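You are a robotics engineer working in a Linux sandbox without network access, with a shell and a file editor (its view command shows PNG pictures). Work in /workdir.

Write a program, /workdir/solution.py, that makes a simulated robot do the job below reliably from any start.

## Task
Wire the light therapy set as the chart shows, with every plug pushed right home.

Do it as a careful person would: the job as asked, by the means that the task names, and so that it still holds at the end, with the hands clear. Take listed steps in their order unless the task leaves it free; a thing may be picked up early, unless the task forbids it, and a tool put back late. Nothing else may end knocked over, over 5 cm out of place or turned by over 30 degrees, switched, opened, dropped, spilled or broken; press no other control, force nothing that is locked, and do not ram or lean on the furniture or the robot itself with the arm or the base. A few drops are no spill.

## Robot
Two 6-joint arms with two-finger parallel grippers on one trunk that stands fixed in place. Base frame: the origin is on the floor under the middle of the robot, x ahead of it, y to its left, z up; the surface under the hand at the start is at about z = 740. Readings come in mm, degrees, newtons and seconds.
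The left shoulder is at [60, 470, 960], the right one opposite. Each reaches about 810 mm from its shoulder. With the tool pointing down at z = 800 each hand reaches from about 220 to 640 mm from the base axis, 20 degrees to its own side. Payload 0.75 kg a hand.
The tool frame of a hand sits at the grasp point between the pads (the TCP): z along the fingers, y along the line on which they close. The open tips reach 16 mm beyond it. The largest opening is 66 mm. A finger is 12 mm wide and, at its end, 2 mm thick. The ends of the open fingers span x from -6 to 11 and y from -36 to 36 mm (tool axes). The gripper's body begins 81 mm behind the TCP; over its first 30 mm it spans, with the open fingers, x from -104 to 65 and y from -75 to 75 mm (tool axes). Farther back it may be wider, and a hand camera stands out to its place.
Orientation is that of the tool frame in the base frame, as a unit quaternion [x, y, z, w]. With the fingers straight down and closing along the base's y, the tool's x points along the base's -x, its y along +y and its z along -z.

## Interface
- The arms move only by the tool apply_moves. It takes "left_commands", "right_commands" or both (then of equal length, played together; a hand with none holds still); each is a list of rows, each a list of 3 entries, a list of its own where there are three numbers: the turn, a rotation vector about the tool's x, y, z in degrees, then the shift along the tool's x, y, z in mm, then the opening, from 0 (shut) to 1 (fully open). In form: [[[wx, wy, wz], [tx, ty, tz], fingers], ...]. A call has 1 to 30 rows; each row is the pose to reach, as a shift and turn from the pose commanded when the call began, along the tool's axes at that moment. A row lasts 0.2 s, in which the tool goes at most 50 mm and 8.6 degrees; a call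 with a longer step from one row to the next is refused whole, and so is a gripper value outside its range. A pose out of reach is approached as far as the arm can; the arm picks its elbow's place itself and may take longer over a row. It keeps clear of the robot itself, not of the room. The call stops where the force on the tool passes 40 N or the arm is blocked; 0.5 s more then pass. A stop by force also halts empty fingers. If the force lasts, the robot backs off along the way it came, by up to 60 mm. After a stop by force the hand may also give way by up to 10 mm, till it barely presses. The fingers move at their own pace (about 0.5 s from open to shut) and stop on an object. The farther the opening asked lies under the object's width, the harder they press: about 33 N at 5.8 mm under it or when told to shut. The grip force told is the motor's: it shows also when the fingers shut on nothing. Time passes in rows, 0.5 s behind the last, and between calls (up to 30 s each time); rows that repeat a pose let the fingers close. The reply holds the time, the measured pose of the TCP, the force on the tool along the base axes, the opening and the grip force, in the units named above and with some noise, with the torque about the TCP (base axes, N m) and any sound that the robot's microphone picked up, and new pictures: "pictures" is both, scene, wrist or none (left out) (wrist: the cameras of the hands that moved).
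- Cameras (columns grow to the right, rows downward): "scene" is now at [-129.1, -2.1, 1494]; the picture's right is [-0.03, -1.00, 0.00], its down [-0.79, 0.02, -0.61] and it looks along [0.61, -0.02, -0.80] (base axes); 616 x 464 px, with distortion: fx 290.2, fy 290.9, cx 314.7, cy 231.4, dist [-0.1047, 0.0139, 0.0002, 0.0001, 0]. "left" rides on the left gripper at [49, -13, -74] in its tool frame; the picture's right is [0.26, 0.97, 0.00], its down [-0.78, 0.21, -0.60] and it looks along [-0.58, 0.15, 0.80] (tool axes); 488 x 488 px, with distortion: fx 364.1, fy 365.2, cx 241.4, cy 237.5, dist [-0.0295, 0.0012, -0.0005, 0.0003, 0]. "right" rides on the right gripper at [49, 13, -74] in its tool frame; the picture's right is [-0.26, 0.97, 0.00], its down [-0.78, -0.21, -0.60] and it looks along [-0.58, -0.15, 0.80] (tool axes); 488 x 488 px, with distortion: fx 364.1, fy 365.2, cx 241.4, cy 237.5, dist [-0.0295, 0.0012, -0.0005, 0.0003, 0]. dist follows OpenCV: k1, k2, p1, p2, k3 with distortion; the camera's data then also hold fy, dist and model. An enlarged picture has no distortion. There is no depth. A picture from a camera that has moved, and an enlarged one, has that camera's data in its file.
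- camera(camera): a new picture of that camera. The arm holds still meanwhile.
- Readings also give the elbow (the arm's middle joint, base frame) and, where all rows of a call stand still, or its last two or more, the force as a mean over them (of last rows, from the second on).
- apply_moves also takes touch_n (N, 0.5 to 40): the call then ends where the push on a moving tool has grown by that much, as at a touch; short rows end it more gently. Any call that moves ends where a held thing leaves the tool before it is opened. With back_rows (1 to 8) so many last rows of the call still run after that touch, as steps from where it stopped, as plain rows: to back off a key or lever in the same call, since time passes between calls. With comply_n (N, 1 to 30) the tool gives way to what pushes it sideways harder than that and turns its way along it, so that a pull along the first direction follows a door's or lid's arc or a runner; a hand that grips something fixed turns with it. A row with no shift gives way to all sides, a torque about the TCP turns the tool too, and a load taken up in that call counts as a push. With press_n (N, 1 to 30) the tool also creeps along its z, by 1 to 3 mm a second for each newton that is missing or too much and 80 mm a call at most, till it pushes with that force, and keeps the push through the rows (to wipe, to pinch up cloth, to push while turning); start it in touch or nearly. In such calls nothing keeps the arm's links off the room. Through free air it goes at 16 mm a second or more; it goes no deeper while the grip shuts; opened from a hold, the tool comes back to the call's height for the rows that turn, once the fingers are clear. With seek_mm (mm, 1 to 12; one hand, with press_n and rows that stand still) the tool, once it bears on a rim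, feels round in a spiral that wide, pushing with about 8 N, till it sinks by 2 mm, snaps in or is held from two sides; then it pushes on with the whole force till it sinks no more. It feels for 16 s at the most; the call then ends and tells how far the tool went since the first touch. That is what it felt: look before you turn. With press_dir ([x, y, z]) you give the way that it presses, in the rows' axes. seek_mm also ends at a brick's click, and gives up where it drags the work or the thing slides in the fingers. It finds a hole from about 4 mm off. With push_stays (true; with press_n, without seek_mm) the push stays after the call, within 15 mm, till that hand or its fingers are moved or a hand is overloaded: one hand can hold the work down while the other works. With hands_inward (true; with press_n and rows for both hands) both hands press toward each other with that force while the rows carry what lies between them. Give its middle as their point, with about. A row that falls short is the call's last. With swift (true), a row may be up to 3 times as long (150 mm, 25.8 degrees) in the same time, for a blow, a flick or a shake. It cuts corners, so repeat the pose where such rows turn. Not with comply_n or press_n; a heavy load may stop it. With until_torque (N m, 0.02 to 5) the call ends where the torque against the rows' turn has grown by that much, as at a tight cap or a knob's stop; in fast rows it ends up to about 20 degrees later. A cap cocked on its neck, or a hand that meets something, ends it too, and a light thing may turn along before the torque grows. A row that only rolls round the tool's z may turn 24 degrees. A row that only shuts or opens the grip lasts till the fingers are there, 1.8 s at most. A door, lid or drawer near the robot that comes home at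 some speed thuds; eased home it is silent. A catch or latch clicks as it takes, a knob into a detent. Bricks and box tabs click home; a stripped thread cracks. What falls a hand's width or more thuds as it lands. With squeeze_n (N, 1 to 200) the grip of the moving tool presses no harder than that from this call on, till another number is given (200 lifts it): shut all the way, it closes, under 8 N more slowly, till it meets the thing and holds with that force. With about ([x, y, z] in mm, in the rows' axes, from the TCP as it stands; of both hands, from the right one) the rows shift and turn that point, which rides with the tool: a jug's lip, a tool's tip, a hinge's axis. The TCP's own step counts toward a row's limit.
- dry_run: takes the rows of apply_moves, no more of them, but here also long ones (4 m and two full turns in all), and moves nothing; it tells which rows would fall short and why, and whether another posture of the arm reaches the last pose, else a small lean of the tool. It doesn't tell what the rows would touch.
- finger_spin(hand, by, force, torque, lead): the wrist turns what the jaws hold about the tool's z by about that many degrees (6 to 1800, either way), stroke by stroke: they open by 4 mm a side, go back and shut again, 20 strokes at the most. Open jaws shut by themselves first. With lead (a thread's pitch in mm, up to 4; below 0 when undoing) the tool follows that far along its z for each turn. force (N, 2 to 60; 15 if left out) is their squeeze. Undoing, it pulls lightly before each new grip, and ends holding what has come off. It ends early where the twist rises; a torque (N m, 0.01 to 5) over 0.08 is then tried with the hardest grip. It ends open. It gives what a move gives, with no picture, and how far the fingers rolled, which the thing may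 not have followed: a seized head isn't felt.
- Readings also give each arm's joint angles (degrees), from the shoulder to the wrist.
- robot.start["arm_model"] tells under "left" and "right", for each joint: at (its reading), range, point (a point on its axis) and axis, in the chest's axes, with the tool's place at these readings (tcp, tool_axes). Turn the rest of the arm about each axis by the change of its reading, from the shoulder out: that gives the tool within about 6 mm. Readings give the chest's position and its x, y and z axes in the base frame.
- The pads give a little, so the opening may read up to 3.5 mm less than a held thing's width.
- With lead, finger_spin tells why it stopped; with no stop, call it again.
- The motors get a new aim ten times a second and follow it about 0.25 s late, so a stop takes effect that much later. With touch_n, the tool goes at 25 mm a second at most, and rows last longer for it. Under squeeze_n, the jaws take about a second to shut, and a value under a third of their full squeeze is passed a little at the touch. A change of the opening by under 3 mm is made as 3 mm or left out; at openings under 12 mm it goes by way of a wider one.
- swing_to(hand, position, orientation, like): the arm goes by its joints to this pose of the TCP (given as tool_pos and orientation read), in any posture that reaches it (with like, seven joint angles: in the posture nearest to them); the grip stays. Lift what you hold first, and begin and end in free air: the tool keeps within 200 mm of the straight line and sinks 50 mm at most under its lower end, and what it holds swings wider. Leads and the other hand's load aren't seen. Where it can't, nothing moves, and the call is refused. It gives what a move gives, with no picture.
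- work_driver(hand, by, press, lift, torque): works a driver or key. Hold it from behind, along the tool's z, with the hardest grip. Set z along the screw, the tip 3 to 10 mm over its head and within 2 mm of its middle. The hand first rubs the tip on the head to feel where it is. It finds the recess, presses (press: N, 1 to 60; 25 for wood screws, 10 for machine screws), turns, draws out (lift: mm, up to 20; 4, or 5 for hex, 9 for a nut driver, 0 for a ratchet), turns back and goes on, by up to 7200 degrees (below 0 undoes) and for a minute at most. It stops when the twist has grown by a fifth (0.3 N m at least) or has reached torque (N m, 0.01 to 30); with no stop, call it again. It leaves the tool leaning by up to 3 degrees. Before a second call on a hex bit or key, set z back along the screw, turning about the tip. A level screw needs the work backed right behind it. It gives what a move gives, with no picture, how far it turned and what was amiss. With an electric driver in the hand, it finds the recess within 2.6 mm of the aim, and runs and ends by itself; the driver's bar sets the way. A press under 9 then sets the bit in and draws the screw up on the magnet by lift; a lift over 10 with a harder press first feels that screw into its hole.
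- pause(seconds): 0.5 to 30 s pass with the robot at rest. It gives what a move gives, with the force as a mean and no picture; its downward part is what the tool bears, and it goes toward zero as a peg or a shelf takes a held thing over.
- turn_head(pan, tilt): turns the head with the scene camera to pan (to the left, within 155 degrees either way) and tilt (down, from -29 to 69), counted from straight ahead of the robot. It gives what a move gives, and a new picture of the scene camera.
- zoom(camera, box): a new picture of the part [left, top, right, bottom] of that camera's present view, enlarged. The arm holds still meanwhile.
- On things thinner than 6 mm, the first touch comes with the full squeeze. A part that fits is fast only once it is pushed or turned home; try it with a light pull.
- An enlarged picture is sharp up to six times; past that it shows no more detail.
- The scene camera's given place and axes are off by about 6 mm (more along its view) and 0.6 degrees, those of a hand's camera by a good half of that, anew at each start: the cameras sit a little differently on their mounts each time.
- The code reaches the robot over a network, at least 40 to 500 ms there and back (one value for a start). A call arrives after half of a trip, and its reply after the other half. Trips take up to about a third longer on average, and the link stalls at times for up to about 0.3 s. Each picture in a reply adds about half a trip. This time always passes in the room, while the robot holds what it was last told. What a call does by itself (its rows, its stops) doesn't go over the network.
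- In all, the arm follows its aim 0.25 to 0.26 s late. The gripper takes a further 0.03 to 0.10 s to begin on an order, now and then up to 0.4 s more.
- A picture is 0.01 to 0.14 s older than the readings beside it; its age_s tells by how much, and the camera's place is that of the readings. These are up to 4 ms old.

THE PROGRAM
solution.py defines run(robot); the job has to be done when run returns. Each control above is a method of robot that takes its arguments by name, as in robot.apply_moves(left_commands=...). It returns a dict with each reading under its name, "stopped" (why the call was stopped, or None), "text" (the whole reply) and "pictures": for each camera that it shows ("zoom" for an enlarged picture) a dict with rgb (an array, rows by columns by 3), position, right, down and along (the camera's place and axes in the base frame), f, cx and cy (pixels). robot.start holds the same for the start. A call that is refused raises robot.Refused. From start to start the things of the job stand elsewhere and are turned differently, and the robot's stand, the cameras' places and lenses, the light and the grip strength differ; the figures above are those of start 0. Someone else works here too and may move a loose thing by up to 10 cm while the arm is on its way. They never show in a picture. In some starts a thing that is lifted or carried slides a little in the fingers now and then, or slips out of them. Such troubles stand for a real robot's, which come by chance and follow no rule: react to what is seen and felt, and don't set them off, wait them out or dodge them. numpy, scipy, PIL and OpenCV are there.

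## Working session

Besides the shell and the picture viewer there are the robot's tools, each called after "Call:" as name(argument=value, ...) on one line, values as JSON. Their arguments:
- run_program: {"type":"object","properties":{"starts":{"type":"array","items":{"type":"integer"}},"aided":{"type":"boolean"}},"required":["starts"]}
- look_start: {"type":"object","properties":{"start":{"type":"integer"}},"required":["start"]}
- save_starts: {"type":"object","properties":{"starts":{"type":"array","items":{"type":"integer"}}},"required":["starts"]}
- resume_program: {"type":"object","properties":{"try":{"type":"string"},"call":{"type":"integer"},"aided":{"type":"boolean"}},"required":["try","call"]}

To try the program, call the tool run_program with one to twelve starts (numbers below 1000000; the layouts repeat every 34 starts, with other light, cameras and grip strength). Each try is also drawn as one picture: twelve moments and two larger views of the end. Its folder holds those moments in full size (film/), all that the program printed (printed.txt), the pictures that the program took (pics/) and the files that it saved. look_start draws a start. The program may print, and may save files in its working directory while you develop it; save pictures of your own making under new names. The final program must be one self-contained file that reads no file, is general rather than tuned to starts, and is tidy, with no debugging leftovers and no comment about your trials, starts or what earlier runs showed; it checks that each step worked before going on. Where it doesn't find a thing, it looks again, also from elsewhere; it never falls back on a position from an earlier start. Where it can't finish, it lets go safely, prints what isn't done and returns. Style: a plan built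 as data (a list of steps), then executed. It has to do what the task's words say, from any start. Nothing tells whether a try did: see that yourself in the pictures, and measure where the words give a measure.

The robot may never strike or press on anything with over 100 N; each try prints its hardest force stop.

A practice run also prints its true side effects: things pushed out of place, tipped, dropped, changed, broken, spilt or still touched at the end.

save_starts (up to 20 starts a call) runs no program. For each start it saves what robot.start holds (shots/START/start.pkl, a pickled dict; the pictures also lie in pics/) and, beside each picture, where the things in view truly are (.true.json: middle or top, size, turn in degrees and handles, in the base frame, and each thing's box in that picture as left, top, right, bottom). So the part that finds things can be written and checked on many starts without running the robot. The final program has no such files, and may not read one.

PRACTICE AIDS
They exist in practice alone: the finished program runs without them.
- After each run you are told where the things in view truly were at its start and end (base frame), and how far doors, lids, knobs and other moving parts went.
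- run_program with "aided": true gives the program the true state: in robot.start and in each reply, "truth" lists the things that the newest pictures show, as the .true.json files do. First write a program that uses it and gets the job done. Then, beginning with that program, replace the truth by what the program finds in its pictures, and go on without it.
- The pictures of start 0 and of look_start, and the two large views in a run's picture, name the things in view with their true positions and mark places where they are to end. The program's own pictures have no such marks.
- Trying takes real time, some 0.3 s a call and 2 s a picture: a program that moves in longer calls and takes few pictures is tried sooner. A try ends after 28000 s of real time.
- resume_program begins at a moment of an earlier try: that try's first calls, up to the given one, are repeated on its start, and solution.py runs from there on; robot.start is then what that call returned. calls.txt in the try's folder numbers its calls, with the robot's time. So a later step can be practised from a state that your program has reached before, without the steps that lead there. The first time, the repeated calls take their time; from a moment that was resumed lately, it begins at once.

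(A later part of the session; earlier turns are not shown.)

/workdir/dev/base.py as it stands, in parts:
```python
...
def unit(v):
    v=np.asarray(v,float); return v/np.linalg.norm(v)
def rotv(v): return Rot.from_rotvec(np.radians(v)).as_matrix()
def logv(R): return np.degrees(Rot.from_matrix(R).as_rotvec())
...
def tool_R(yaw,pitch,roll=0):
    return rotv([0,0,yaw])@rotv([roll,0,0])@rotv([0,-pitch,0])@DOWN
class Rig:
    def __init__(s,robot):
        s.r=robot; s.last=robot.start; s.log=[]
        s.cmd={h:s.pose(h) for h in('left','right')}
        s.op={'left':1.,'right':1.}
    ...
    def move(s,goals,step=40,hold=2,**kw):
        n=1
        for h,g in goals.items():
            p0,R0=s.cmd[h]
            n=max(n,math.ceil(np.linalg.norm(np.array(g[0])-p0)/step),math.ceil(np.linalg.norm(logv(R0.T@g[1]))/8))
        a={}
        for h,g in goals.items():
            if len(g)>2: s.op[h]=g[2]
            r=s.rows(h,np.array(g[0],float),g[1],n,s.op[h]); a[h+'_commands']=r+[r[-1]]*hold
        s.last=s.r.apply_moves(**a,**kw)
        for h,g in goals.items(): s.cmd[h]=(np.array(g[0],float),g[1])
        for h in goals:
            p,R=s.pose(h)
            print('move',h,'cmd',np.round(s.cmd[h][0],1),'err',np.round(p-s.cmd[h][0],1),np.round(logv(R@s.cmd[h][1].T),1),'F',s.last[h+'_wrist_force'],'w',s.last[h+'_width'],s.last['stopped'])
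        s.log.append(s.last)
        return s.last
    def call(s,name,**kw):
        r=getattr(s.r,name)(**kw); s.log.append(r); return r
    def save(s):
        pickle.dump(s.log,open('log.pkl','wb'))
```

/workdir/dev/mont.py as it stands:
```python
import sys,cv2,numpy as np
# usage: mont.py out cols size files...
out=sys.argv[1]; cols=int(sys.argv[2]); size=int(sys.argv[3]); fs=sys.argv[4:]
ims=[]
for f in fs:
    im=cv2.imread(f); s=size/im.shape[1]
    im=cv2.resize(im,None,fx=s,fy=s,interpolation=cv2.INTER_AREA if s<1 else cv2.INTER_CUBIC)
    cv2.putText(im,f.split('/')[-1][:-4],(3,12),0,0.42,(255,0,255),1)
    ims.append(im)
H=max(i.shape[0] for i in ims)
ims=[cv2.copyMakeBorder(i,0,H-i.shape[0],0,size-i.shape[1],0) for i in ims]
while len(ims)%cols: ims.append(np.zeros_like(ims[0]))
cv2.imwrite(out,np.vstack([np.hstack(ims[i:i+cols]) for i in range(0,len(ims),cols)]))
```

```bash
cd /workdir/runs/005_start0 && grep -E "pause|  S " printed.txt | head -40; ls pics; cd /workdir; python3 dev/mont.py dev/m.png 2 616 runs/005_start0/pics/*zoom.png
```

```text
pause [-0.3  0.7  1.2] [-6.7, 7.4, 3.0] [51.8, 44.5, 0.0, 79.4, -35.6, 42.3, 75.5]
pause [-0.3  0.7  1.2] [-6.6, 8.8, 3.6] [51.8, 44.5, 0.0, 79.4, -35.6, 42.3, 75.5]
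pause [-0.3  0.7  1.2] [-5.1, 8.0, 2.0] [51.8, 44.5, 0.0, 79.4, -35.6, 42.3, 75.5]
   S 2 2 [0.2 0.  2.9] [51.8, 44.6, 0.0, 79.1, -35.5, 42.6, 75.5] [-6.5, 9.4, 2.0]
   S 2 4 [0.2 0.2 2.9] [51.8, 44.5, 0.0, 79.1, -35.5, 42.7, 75.5] [-1.3, 3.7, 0.4]
   S 2 6 [-0.2  0.9  2.6] [51.8, 44.6, 0.0, 79.1, -35.3, 42.9, 75.4] [-4.3, 4.5, -0.4]
   S 2 8 [-0.7  1.4  2.4] [51.8, 44.6, 0.0, 79.1, -35.2, 43.1, 75.3] [-2.3, 3.9, -1.5]
   S 2 10 [-1.1  2.2  1.9] [51.8, 44.6, 0.0, 79.1, -35.1, 43.3, 75.2] [-2.0, 2.2, -2.9]
   S 2 12 [-1.5  2.5  1.7] [51.8, 44.6, 0.0, 79.1, -35.0, 43.4, 75.0] [-0.5, 1.1, -3.6]
   S 2 16 [-1.9  3.   2.8] [51.8, 44.4, 0.0, 79.1, -34.7, 43.7, 74.7] [1.1, -2.1, -5.2]
   S 2 14 [-1.9  3.   2.9] [51.8, 44.4, 0.0, 79.1, -34.7, 43.7, 74.7] [1.7, -1.8, -4.7]
   S 2 12 [-1.9  2.9  2.9] [51.8, 44.4, 0.0, 79.1, -34.7, 43.7, 74.6] [-1.7, 1.9, -3.4]
   S 2 8 [-0.9  1.1  3.5] [51.8, 44.4, 0.0, 79.1, -35.0, 43.2, 74.6] [-0.9, 1.1, -1.2]
   S 2 4 [-0.1  0.3  3.8] [51.8, 44.4, 0.0, 79.1, -35.2, 42.9, 75.0] [-2.9, 4.7, 1.6]
   S 2 0 [ 0.7 -0.6  3.2] [51.8, 44.5, 0.0, 79.1, -35.6, 42.5, 75.4] [-4.1, 4.9, 3.6]
   S 2 -4 [ 0.8 -0.6 -0.1] [51.8, 44.9, 0.0, 79.1, -35.8, 42.1, 75.8] [-3.1, 4.3, 2.1]
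   S 2 -8 [ 0.3  0.  -5.8] [51.8, 45.5, 0.0, 79.1, -36.1, 41.8, 76.3] [-4.8, 6.6, 3.0]
   S 2 -4 [ 0.1  0.5 -6. ] [51.8, 45.5, 0.0, 79.1, -36.1, 42.0, 76.3] [-1.1, 2.8, -1.0]
   S 2 0 [-0.5  1.1 -6.2] [51.8, 45.5, 0.0, 79.1, -35.9, 42.2, 76.3] [1.7, -2.6, -2.5]
   S 1 2 [-0.5  1.1 -6.3] [51.8, 45.5, 0.0, 79.1, -35.8, 42.2, 76.2] [6.2, -7.8, -5.0]
   S 1 4 [-1.9  2.4 -8.6] [51.8, 45.5, 0.0, 79.6, -35.9, 41.9, 76.2] [8.2, -9.8, -4.1]
   S 1 6 [-2.   3.6 -8.2] [51.7, 45.2, 0.0, 80.0, -36.0, 41.7, 76.2] [7.2, -11.2, -4.3]
   S 1 8 [-1.1  5.9 -7.8] [51.5, 45.0, 0.0, 80.4, -36.1, 41.3, 76.2] [7.2, -9.8, -4.9]
   S 1 10 [-2.4  8.  -8.7] [51.5, 44.8, 0.0, 81.2, -36.4, 40.9, 76.1] [7.3, -10.4, -4.0]
   S 1 12 [-2.4  9.5 -8.5] [51.3, 44.5, 0.0, 81.7, -36.6, 40.7, 76.1] [6.3, -9.6, -4.9]
   S 1 16 [-2.2 13.6 -7.8] [51.0, 43.9, 0.0, 82.6, -36.8, 40.2, 76.3] [6.3, -9.6, -5.0]
   S 1 14 [-2.3 14.  -7.9] [51.0, 43.9, 0.0, 82.6, -36.8, 40.3, 76.3] [2.3, -3.2, -4.4]
   S 1 12 [-2.6 14.8 -8.1] [51.0, 43.9, 0.0, 82.6, -36.7, 40.6, 76.3] [-1.8, 1.7, -2.1]
   S 1 8 [-0.6 12.9 -4.9] [51.0, 43.9, 0.0, 81.9, -36.5, 41.0, 76.3] [-3.8, 4.9, -1.4]
   S 1 4 [0.  7.3 0.2] [51.4, 44.0, 0.0, 80.9, -36.2, 41.7, 76.3] [-5.0, 8.7, 1.8]
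   S 1 0 [1.2 2.4 1.7] [51.6, 44.5, 0.0, 79.5, -35.8, 42.3, 76.3] [-6.7, 9.6, 2.2]
   S 1 -4 [ 0.4 -1.3  2.7] [52.0, 44.7, 0.0, 78.7, -35.6, 42.8, 76.1] [-6.4, 10.0, 2.2]
   S 1 -8 [ 0.9 -4.8  1.1] [52.2, 45.5, 0.0, 77.6, -35.4, 43.4, 76.0] [-7.1, 11.1, 2.4]
   S 1 -4 [ 1.3 -5.9  1.6] [52.2, 45.5, 0.0, 77.6, -35.4, 42.9, 76.0] [2.7, -1.8, 1.3]
   S 1 0 [-0.8 -4.  -2.1] [52.2, 45.5, 0.0, 78.4, -35.6, 42.5, 75.9] [5.5, -8.1, -0.9]
   S 0 2 [ 0.  -3.2 -2.2] [52.1, 45.5, 0.0, 78.4, -35.6, 42.5, 75.8] [-0.4, -1.4, -1.4]
   S 0 4 [ 1.2 -1.6 -2.5] [51.8, 45.5, 0.0, 78.4, -35.4, 42.5, 75.3] [-5.5, 6.7, 1.0]
   S 0 6 [ 3.  -1.9 -1. ] [51.7, 45.5, 0.0, 78.0, -35.3, 42.6, 75.1] [-6.1, 7.8, 1.4]
   S 0 8 [ 4.3 -2.2  0.3] [51.6, 45.5, 0.0, 77.8, -35.2, 42.6, 74.9] [-7.8, 8.7, 2.1]
   S 0 10 [ 5.7 -2.7  1. ] [51.5, 45.6, 0.0, 77.4, -35.1, 42.7, 74.6] [-8.0, 8.3, 3.0]
000_left.json
000_left.png
000_right.json
000_right.png
000_scene.json
000_scene.png
002_scene.json
002_scene.png
004_zoom.json
004_zoom.png
008_zoom.json
008_zoom.png
```

View /workdir/dev/m.png

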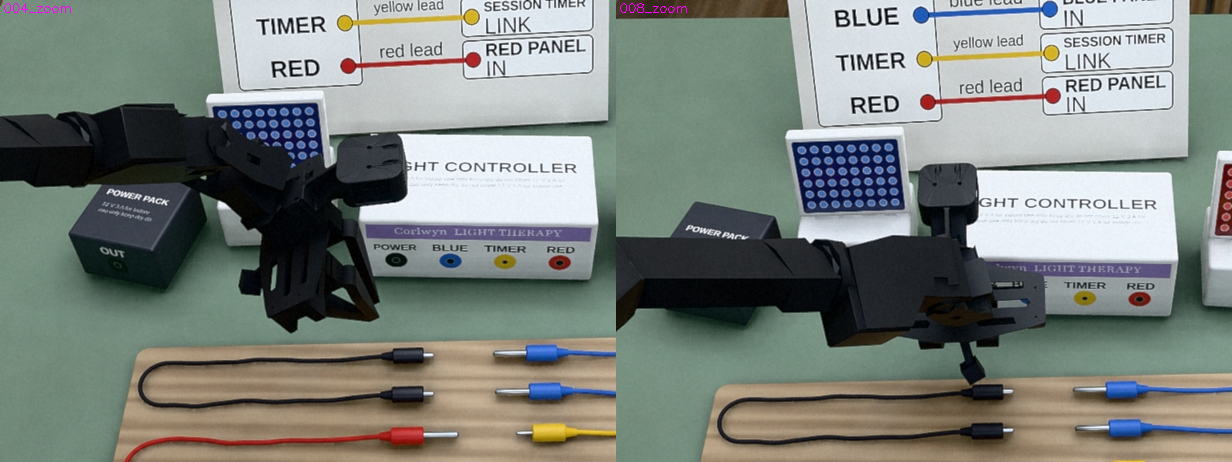

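```bash
cd /workdir && cat > dev/fk.py <<'E'
import pickle,sys,numpy as np
sys.path.insert(0,'dev')
from base import *
L=pickle.load(open('runs/004_start0/log.pkl','rb'))
st=pickle.load(open('shots/0/start.pkl','rb'))
print(L[5].keys()); print(L[5]['truth'][:2])
def fk(m,q):
    T=np.eye(4)
    for a,p,ax,qq in zip(m['at'],m['point'],m['axis'],q):
        if not any(ax): continue
        R=rotv(unit(ax)*(qq-a)); M=np.eye(4); M[:3,:3]=R; M[:3,3]=np.array(p)-R@p; T=T@M
    return T[:3,:3]@m['tcp']+T[:3,3]+[0,0,960], T[:3,:3]@np.array(m['tool_axes']).T
def nom(h,q):
    s=1 if h=='left' else -1
    R=rotv([0,0,-s*q[0]])@rotv([0,q[1],0]); p=np.array([60,470*s,960.])+R@[60,0,300]
    R=R@rotv([0,q[3],0]); p=p+R@[0,0,300]
    R=R@rotv([0,0,-s*q[4]])@rotv([0,q[5],0]); p=p+R@[0,0,200]
    R=R@rotv([0,0,-s*q[6]])
    return p,R
for r in L:
    if 'left_tool_pos' not in r: continue
    for h in ('left','right'):
        p,R=fk(st['arm_model'][h],r[h+'_joint angles']); p2,R2=nom(h,r[h+'_joint angles'])
        Rm=Rot.from_quat(r[h+'_orientation']).as_matrix()
        print(h[0],np.round(p-r[h+'_tool_pos'],1),np.round(logv(R@Rm.T),1),np.round(p2-r[h+'_tool_pos'],1),np.round(logv(R2.T@Rm),1),end=' | ')
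    print()
E
python3 dev/fk.py
```

```text
dict_keys(['stopped', 'text', 'clock', 'left_tool_pos', 'left_orientation', 'left_wrist_force', 'left_mean force', 'left_wrist_torque', 'left_width', 'left_finger_force', 'left_joint angles', 'left_elbow', 'right_tool_pos', 'right_orientation', 'right_wrist_force', 'right_mean force', 'right_wrist_torque', 'right_width', 'right_finger_force', 'right_joint angles', 'right_elbow', "left joints allow a turn about the tool's z of", 'chest position', 'chest axes', 'head pan, tilt', 'truth', 'pictures'])
[{'name': 'red lead', 'centre': [311.0, 186.0, 752.0], 'corners': [[297.0, 285.0, 751.0], [292.0, 74.0, 756.0], [334.0, 75.0, 756.0], [324.0, 284.0, 751.0]], 'top_z': 756.0}, {'name': 'red plug', 'centre': [293.0, 42.0, 756.0], 'size': [15.0, 15.0, 68.0], 'yaw': -54.0, 'tilt': 90, 'foot_top_z': [749.0, 764.0]}]
l [0.4 0.2 0.1] [-0.  -0.1  0. ] [ 0.7 -0.   0.1] [-0.  0.  0.] | r [ 0.3  0.2 -0.1] [-0.   0.1 -0. ] [ 0.5  0.4 -0.2] [-0.  -0.1  0. ] | 
l [0.4 0.2 0.1] [-0.  -0.1  0. ] [ 0.7 -0.   0.1] [-0.  0.  0.] | r [ 0.3  0.2 -0.1] [-0.   0.1 -0. ] [ 0.5  0.4 -0.2] [-0.  -0.1  0. ] | 
l [-0.4 -0.2 -0.1] [ 0.  0. -0.] [-0.1 -0.6 -0.6] [-0.  -0.1 -0. ] | r [ 0.3  0.2 -0.1] [-0.   0.1  0.1] [ 0.5  0.4 -0.2] [-0.  -0.1  0.1] | 
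l [0.1 0.3 0.1] [-0.  0.  0.] [ 0.4  0.  -0.4] [-0. -0.  0.] | r [ 0.3  0.2 -0.1] [-0.   0.1  0.1] [ 0.5  0.4 -0.2] [-0.  -0.1  0.1] | 
l [-0.2  0.3 -0.7] [0.1 0.1 0. ] [ 0.1 -0.1 -1.1] [-0.1 -0.2  0.1] | r [ 0.3  0.2 -0.1] [-0.   0.1  0.1] [ 0.5  0.4 -0.2] [-0.  -0.1  0.1] | 
l [-0.6  0.1 -0.7] [-0.  0. -0.] [-0.3 -0.2 -1.2] [-0.  -0.1 -0.1] | r [ 0.3  0.2 -0.1] [-0.   0.1  0.1] [ 0.5  0.4 -0.2] [-0.  -0.1  0.1] | 
l [-0.3  0.3 -0.8] [ 0.1  0.  -0.1] [ 0.   0.  -1.4] [ 0.  -0.1 -0.1] | r [ 0.3  0.2 -0.1] [-0.   0.1  0.1] [ 0.5  0.4 -0.2] [-0.  -0.1  0.1] | 
l [-0.1  0.2 -0.2] [-0. -0. -0.] [ 0.1  0.  -0.8] [-0. -0. -0.] | r [ 0.3  0.2 -0.1] [-0.   0.1  0.1] [ 0.5  0.4 -0.2] [-0.  -0.1  0.1] | 
l [-0.  -0.3  0.2] [-0.1 -0.  -0. ] [ 0.3 -0.5 -0.4] [-0.1 -0.   0. ] | r [ 0.3  0.2 -0.1] [-0.   0.1  0.1] [ 0.5  0.4 -0.2] [-0.  -0.1  0.1] | 
l [ 0.   0.5 -0.1] [0.1 0.  0. ] [ 0.3  0.2 -0.7] [ 0.1 -0.1 -0.1] | r [ 0.3  0.2 -0.1] [-0.   0.1  0.1] [ 0.5  0.4 -0.2] [-0.  -0.1  0.1] | 
l [-0.1  0.1  0. ] [-0.  -0.1  0. ] [ 0.4 -0.1 -0.4] [ 0.   0.1 -0. ] | r [ 0.3  0.2 -0.1] [-0.   0.1  0.1] [ 0.5  0.4 -0.2] [-0.  -0.1  0.1] | 
l [-0.  -0.3  0.2] [ 0.  -0.1 -0.1] [ 0.4 -0.4 -0.4] [ 0.  -0.  -0.1] | r [ 0.3  0.2 -0.1] [-0.   0.1  0.1] [ 0.5  0.4 -0.2] [-0.  -0.1  0.1] | 
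l [-0.3  0.   0. ] [-0.1 -0.  -0.1] [ 0.1 -0.2 -0.5] [-0.1 -0.  -0.1] | r [ 0.3  0.2 -0.1] [-0.   0.1  0.1] [ 0.5  0.4 -0.2] [-0.  -0.1  0.1] | 
l [-0.3 -0.1  0. ] [-0.1 -0.  -0.1] [ 0.1 -0.3 -0.5] [-0.1 -0.  -0.1] | r [-0.1  0.2  0. ] [ 0.  -0.1  0. ] [ 0.4  0.4 -0.3] [0.  0.  0.1] | 
l [-0.3 -0.1  0. ] [-0.1 -0.  -0.1] [ 0.1 -0.3 -0.5] [-0.1 -0.  -0.1] | r [-0.3  0.1 -0.4] [ 0. -0. -0.] [ 0.1  0.4 -0.8] [-0. -0.  0.] | 
```

```bash
cd /workdir && sed -i "s/            print('move'/            if s.verbose: print('move'/; s/s.r=robot; s.last=robot.start; s.log=\[\]/s.r=robot; s.last=robot.start; s.log=[]; s.verbose=False/" dev/base.py && cat dev/base.py > solution.py; cat >> solution.py <<'E'
def run(robot):
    g=Rig(robot)
    r=g.move({'left':([250,380,1050],tool_R(0,0)),'right':([250,-380,1050],tool_R(0,0))})
    r=g.call('turn_head',pan=0,tilt=50)
    T={t['name']:t for t in r['truth']}
    p=r['pictures']['scene']
    def zoom_at(X,w):
        X=np.array(X)-p['position']; x=X@p['right']/(X@p['along']); y=X@p['down']/(X@p['along'])
        k=1+p['dist'][0]*(x*x+y*y)
        u=p['cx']+p['f']*x*k; v=p['cy']+p['f']*y*k
        return g.call('zoom',camera='scene',box=[u-w/2,v-w*.376,u+w/2,v+w*.376])
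    zoom_at([520,0,780],320)
    for n in ['power pack','blue light panel','light controller','red light panel','session timer']:
        zoom_at(T[n]['centre'],103)
    yc=T['light controller']['centre'][1]
    for h,s in (('left',1),('right',-1)):
        for (x,y,z,yaw,pitch,roll) in [(380,60,900,0,20,0),(400,20,830,0,30,0),(440,25,790,0,30,0),(440,60,790,0,30,0),(440,25,790,0,30,0),(400,20,830,0,30,0),(400,60,830,0,45,0),(420,60,830,0,15,0),(400,120,830,-30,30,0),(380,160,850,-55,30,0),(400,0,830,20,30,0),(400,20,830,0,30,20),(400,20,830,0,30,-20),(400,80,800,-90,30,0),(300,60,900,0,30,0)]:
            g.move({h:([x,s*y+(yc if abs(yaw)<80 else 0),z],tool_R(s*yaw,pitch,s*roll))},pictures='wrist')
        for n in (['blue light panel','power pack'] if s>0 else ['red light panel','session timer']):
            t=T[n]; yaw=t['yaw']+90; a=rotv([0,0,yaw])[:,0]
            for d,z in ((120,840),(70,785)):
                q=np.array(t['centre'])-a*(t['size'][1]/2+d); q[2]=z
                g.move({h:(q,tool_R(yaw,30))},pictures='wrist')
            g.call('zoom',camera=h,box=[124,100,364,340])
        g.move({h:([250,s*380,1050],tool_R(0,0))})
    g.save()
E
```

```text
(no output)
```

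Call:
run_program(starts=[10,12,27], aided=true)

```text
start 10: the program crashed; ended at 4 s after 3 calls; force stops 0; side effects: none; picture: runs/006_start10/film.png
truly, at the start (base frame, mm): red lead middle [312.0, 185.0, 752.0]; red plug middle [295.0, 41.0, 756.0], turned -54.0 degrees; red plug middle [337.0, 42.0, 756.0], turned -4.0 degrees; yellow lead middle [325.0, -202.0, 752.0]; yellow plug middle [299.0, -67.0, 756.0], turned -173.0 degrees; yellow plug middle [341.0, -66.0, 756.0], turned -164.0 degrees; black lead middle [395.0, 188.0, 752.0]; black plug middle [379.0, 54.0, 756.0], turned -29.0 degrees; black plug middle [421.0, 55.0, 756.0], turned -90.0 degrees; blue lead middle [408.0, -199.0, 752.0]; blue plug middle [383.0, -56.0, 756.0], turned -4.0 degrees; blue plug middle [425.0, -55.0, 756.0], turned -171.0 degrees; blue light panel middle [563.0, 196.0, 813.0], turned -101.0 degrees; lead board middle [360.0, -7.0, 744.0], turned -88.0 degrees; red light panel middle [598.0, -212.0, 813.0], turned -88.0 degrees; light controller middle [590.0, 0.0, 782.0], turned -90.0 degrees
truly, at the end (base frame, mm): red lead middle [312.0, 185.0, 752.0]; red plug middle [295.0, 41.0, 756.0], turned -54.0 degrees; red plug middle [337.0, 42.0, 756.0], turned -4.0 degrees; yellow lead middle [325.0, -202.0, 752.0]; yellow plug middle [299.0, -67.0, 756.0], turned -173.0 degrees; yellow plug middle [341.0, -66.0, 756.0], turned -164.0 degrees; black lead middle [395.0, 188.0, 752.0]; black plug middle [379.0, 54.0, 756.0], turned -29.0 degrees; black plug middle [421.0, 55.0, 756.0], turned -90.0 degrees; blue lead middle [408.0, -199.0, 752.0]; blue plug middle [383.0, -56.0, 756.0], turned -4.0 degrees; blue plug middle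 [425.0, -55.0, 756.0], turned -171.0 degrees; session timer middle [581.0, -372.0, 782.0], turned -101.0 degrees
Traceback (most recent call last):
  File "solution.py", line 55, in run
    zoom_at(T[n]['centre'],103)
            ~^^^
KeyError: 'power pack'

start 12: the program crashed; ended at 5 s after 5 calls; force stops 0; side effects: none; picture: runs/006_start12/film.png
truly, at the start (base frame, mm): red lead middle [314.0, 183.0, 752.0]; red plug middle [294.0, 39.0, 756.0], turned -55.0 degrees; red plug middle [335.0, 40.0, 756.0], turned -5.0 degrees; yellow lead middle [316.0, -204.0, 752.0]; yellow plug middle [294.0, -69.0, 756.0], turned -174.0 degrees; yellow plug middle [336.0, -68.0, 756.0], turned -166.0 degrees; black lead middle [398.0, 184.0, 752.0]; black plug middle [377.0, 50.0, 756.0], turned -30.0 degrees; black plug middle [419.0, 51.0, 756.0], turned -92.0 degrees; blue lead middle [400.0, -204.0, 752.0]; blue plug middle [378.0, -60.0, 756.0], turned -5.0 degrees; blue plug middle [420.0, -60.0, 756.0], turned -172.0 degrees; lead board middle [357.0, -10.0, 744.0], turned -90.0 degrees; blue light panel middle [560.0, 218.0, 813.0], turned -71.0 degrees; red light panel middle [567.0, -214.0, 813.0], turned -91.0 degrees; light controller middle [590.0, 0.0, 782.0], turned -90.0 degrees
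truly, at the end (base frame, mm): red lead middle [314.0, 183.0, 752.0]; red plug middle [294.0, 39.0, 756.0], turned -55.0 degrees; red plug middle [335.0, 40.0, 756.0], turned -5.0 degrees; yellow lead middle [316.0, -204.0, 752.0]; yellow plug middle [294.0, -69.0, 756.0], turned -174.0 degrees; yellow plug middle [336.0, -68.0, 756.0], turned -166.0 degrees; black lead middle [398.0, 184.0, 752.0]; black plug middle [377.0, 50.0, 756.0], turned -30.0 degrees; black plug middle [419.0, 51.0, 756.0], turned -92.0 degrees; blue lead middle [400.0, -204.0, 752.0]; blue plug middle [378.0, -60.0, 756.0], turned -5.0 degrees; blue plug middle [420.0, -60.0, 756.0], turned -172.0 degrees; power pack middle [563.0, 379.0, 771.0], turned -70.0 degrees; session timer middle [585.0, -336.0, 782.0], turned -87.0 degrees; blue light panel middle [560.0, 218.0, 813.0], turned -71.0 degrees; red light panel middle [567.0, -214.0, 813.0], turned -91.0 degrees
Traceback (most recent call last):
  File "solution.py", line 55, in run
    zoom_at(T[n]['centre'],103)
            ~^^^
KeyError: 'light controller'

start 27: the program crashed; ended at 4 s after 4 calls; force stops 0; side effects: none; picture: runs/006_start27/film.png
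truly, at the start (base frame, mm): red lead middle [312.0, 204.0, 752.0]; red plug middle [297.0, 60.0, 756.0], turned -54.0 degrees; red plug middle [338.0, 61.0, 756.0], turned -4.0 degrees; yellow lead middle [326.0, -183.0, 752.0]; yellow plug middle [300.0, -48.0, 756.0], turned -173.0 degrees; yellow plug middle [342.0, -47.0, 756.0], turned -164.0 degrees; black lead middle [396.0, 208.0, 752.0]; black plug middle [380.0, 73.0, 756.0], turned -28.0 degrees; black plug middle [422.0, 75.0, 756.0], turned -90.0 degrees; blue lead middle [410.0, -180.0, 752.0]; blue plug middle [384.0, -37.0, 756.0], turned -3.0 degrees; blue plug middle [426.0, -36.0, 756.0], turned -171.0 degrees; lead board middle [361.0, 12.0, 744.0], turned -88.0 degrees; light controller middle [567.0, 7.0, 782.0], turned -87.0 degrees; red light panel middle [617.0, -197.0, 813.0], turned -91.0 degrees; session timer middle [607.0, -360.0, 782.0], turned -100.0 degrees
truly, at the end (base frame, mm): red lead middle [312.0, 204.0, 752.0]; red plug middle [297.0, 60.0, 756.0], turned -54.0 degrees; red plug middle [338.0, 61.0, 756.0], turned -4.0 degrees; yellow lead middle [326.0, -183.0, 752.0]; yellow plug middle [300.0, -48.0, 756.0], turned -173.0 degrees; yellow plug middle [342.0, -47.0, 756.0], turned -164.0 degrees; black lead middle [396.0, 208.0, 752.0]; black plug middle [380.0, 73.0, 756.0], turned -28.0 degrees; black plug middle [422.0, 75.0, 756.0], turned -90.0 degrees; blue lead middle [410.0, -180.0, 752.0]; blue plug middle [384.0, -37.0, 756.0], turned -3.0 degrees; blue plug middle [426.0, -36.0, 756.0], turned -171.0 degrees; session timer middle [607.0, -360.0, 782.0], turned -100.0 degrees; power pack middle [606.0, 380.0, 771.0], turned -72.0 degrees
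Traceback (most recent call last):
  File "solution.py", line 55, in run
    zoom_at(T[n]['centre'],103)
            ~^^^
KeyError: 'blue light panel'
```

```bash
cd /workdir && python3 - <<'E'
s=open('solution.py').read()
s=s.replace("""    T={t['name']:t for t in r['truth']}
""","""    T={t['name']:t for t in r['truth']+robot.start['truth']}
""").replace("""    for n in ['power pack','blue light panel','light controller','red light panel','session timer']:
        zoom_at(T[n]['centre'],103)
""","""    for y in (370,200,0,-200,-370):
        T.update({t['name']:t for t in zoom_at([580,y,790],103)['truth']})
    print(T.keys())
""")
open('solution.py','w').write(s)
E
```

```text
(no output)
```

Call:
run_program(starts=[10,12], aided=true)

```text
start 10: the program crashed; ended at 40 s after 26 calls; force stops 0; side effects: none; picture: runs/007_start10/film.png
truly, at the start (base frame, mm): red lead middle [312.0, 185.0, 752.0]; red plug middle [295.0, 41.0, 756.0], turned -54.0 degrees; red plug middle [337.0, 42.0, 756.0], turned -4.0 degrees; yellow lead middle [325.0, -202.0, 752.0]; yellow plug middle [299.0, -67.0, 756.0], turned -173.0 degrees; yellow plug middle [341.0, -66.0, 756.0], turned -164.0 degrees; black lead middle [395.0, 188.0, 752.0]; black plug middle [379.0, 54.0, 756.0], turned -29.0 degrees; black plug middle [421.0, 55.0, 756.0], turned -90.0 degrees; blue lead middle [408.0, -199.0, 752.0]; blue plug middle [383.0, -56.0, 756.0], turned -4.0 degrees; blue plug middle [425.0, -55.0, 756.0], turned -171.0 degrees; blue light panel middle [563.0, 196.0, 813.0], turned -101.0 degrees; lead board middle [360.0, -7.0, 744.0], turned -88.0 degrees; red light panel middle [598.0, -212.0, 813.0], turned -88.0 degrees; light controller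 middle [590.0, 0.0, 782.0], turned -90.0 degrees
truly, at the end (base frame, mm): red lead middle [312.0, 185.0, 752.0]; red plug middle [295.0, 41.0, 756.0], turned -54.0 degrees; red plug middle [337.0, 42.0, 756.0], turned -4.0 degrees; yellow lead middle [325.0, -202.0, 752.0]; yellow plug middle [299.0, -67.0, 756.0], turned -173.0 degrees; yellow plug middle [341.0, -66.0, 756.0], turned -164.0 degrees; black lead middle [395.0, 188.0, 752.0]; black plug middle [379.0, 54.0, 756.0], turned -29.0 degrees; black plug middle [421.0, 55.0, 756.0], turned -90.0 degrees; blue lead middle [408.0, -199.0, 752.0]; blue plug middle [383.0, -56.0, 756.0], turned -4.0 degrees; blue plug middle [425.0, -55.0, 756.0], turned -171.0 degrees; blue light panel middle [563.0, 196.0, 813.0], turned -101.0 degrees; power pack middle [620.0, 340.0, 771.0], turned -75.0 degrees; lead board middle [360.0, -7.0, 744.0], turned -88.0 degrees; light controller middle [590.0, 0.0, 782.0], turned -90.0 degrees
dict_keys(['red lead', 'red plug', 'yellow lead', 'yellow plug', 'black lead', 'black plug', 'blue lead', 'blue plug', 'session timer', 'blue light panel', 'lead board', 'red light panel', 'light controller'])
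Traceback (most recent call last):
  File "solution.py", line 62, in run
    t=T[n]; yaw=t['yaw']+90; a=rotv([0,0,yaw])[:,0]
      ~^^^
KeyError: 'power pack'

start 12: the program ran to its end; ended at 99 s after 52 calls; force stops 0; side effects: none; picture: runs/007_start12/film.png
truly, at the start (base frame, mm): red lead middle [314.0, 183.0, 752.0]; red plug middle [294.0, 39.0, 756.0], turned -55.0 degrees; red plug middle [335.0, 40.0, 756.0], turned -5.0 degrees; yellow lead middle [316.0, -204.0, 752.0]; yellow plug middle [294.0, -69.0, 756.0], turned -174.0 degrees; yellow plug middle [336.0, -68.0, 756.0], turned -166.0 degrees; black lead middle [398.0, 184.0, 752.0]; black plug middle [377.0, 50.0, 756.0], turned -30.0 degrees; black plug middle [419.0, 51.0, 756.0], turned -92.0 degrees; blue lead middle [400.0, -204.0, 752.0]; blue plug middle [378.0, -60.0, 756.0], turned -5.0 degrees; blue plug middle [420.0, -60.0, 756.0], turned -172.0 degrees; lead board middle [357.0, -10.0, 744.0], turned -90.0 degrees; blue light panel middle [560.0, 218.0, 813.0], turned -71.0 degrees; red light panel middle [567.0, -214.0, 813.0], turned -91.0 degrees; light controller middle [590.0, 0.0, 782.0], turned -90.0 degrees
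truly, at the end (base frame, mm): red lead middle [314.0, 183.0, 752.0]; red plug middle [294.0, 39.0, 756.0], turned -55.0 degrees; red plug middle [335.0, 40.0, 756.0], turned -5.0 degrees; yellow lead middle [316.0, -204.0, 752.0]; yellow plug middle [294.0, -69.0, 756.0], turned -174.0 degrees; yellow plug middle [336.0, -68.0, 756.0], turned -166.0 degrees; black lead middle [398.0, 184.0, 752.0]; black plug middle [377.0, 50.0, 756.0], turned -30.0 degrees; black plug middle [419.0, 51.0, 756.0], turned -92.0 degrees; blue lead middle [400.0, -204.0, 752.0]; blue plug middle [378.0, -60.0, 756.0], turned -5.0 degrees; blue plug middle [420.0, -60.0, 756.0], turned -172.0 degrees; power pack middle [563.0, 379.0, 771.0], turned -70.0 degrees; session timer middle [585.0, -336.0, 782.0], turned -87.0 degrees; blue light panel middle [560.0, 218.0, 813.0], turned -71.0 degrees; red light panel middle [567.0, -214.0, 813.0], turned -91.0 degrees
dict_keys(['red lead', 'red plug', 'yellow lead', 'yellow plug', 'black lead', 'black plug', 'blue lead', 'blue plug', 'power pack', 'session timer', 'blue light panel', 'red light panel', 'lead board', 'light controller'])
```

```bash
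cd /workdir; cat > dev/rect.py <<'E'
import pickle,sys,numpy as np
sys.path.insert(0,'dev')
from base import *
L=pickle.load(open('runs/007_start12/log.pkl','rb'))
P=[(i,k,p) for i,r in enumerate(L) for k,p in r['pictures'].items()]
for i,k,p in P: cv2.imwrite(f'/tmp/p{i:02d}_{k}.png',p['rgb'][...,::-1])
print([(i,k) for i,k,p in P])
E
python3 dev/rect.py; python3 dev/mont.py dev/m.png 3 560 /tmp/p0[2-7]_zoom.png; python3 dev/mont.py dev/m2.png 4 420 /tmp/p2[3-8]_*.png /tmp/p4[6-9]*.png /tmp/p50*.png /tmp/p09*.png
```

```text
[(1, 'scene'), (2, 'zoom'), (3, 'zoom'), (4, 'zoom'), (5, 'zoom'), (6, 'zoom'), (7, 'zoom'), (8, 'left'), (9, 'left'), (10, 'left'), (11, 'left'), (12, 'left'), (13, 'left'), (14, 'left'), (15, 'left'), (16, 'left'), (17, 'left'), (18, 'left'), (19, 'left'), (20, 'left'), (21, 'left'), (22, 'left'), (23, 'left'), (24, 'left'), (25, 'zoom'), (26, 'left'), (27, 'left'), (28, 'zoom'), (30, 'right'), (31, 'right'), (32, 'right'), (33, 'right'), (34, 'right'), (35, 'right'), (36, 'right'), (37, 'right'), (38, 'right'), (39, 'right'), (40, 'right'), (41, 'right'), (42, 'right'), (43, 'right'), (44, 'right'), (45, 'right'), (46, 'right'), (47, 'zoom'), (48, 'right'), (49, 'right'), (50, 'zoom')]
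```

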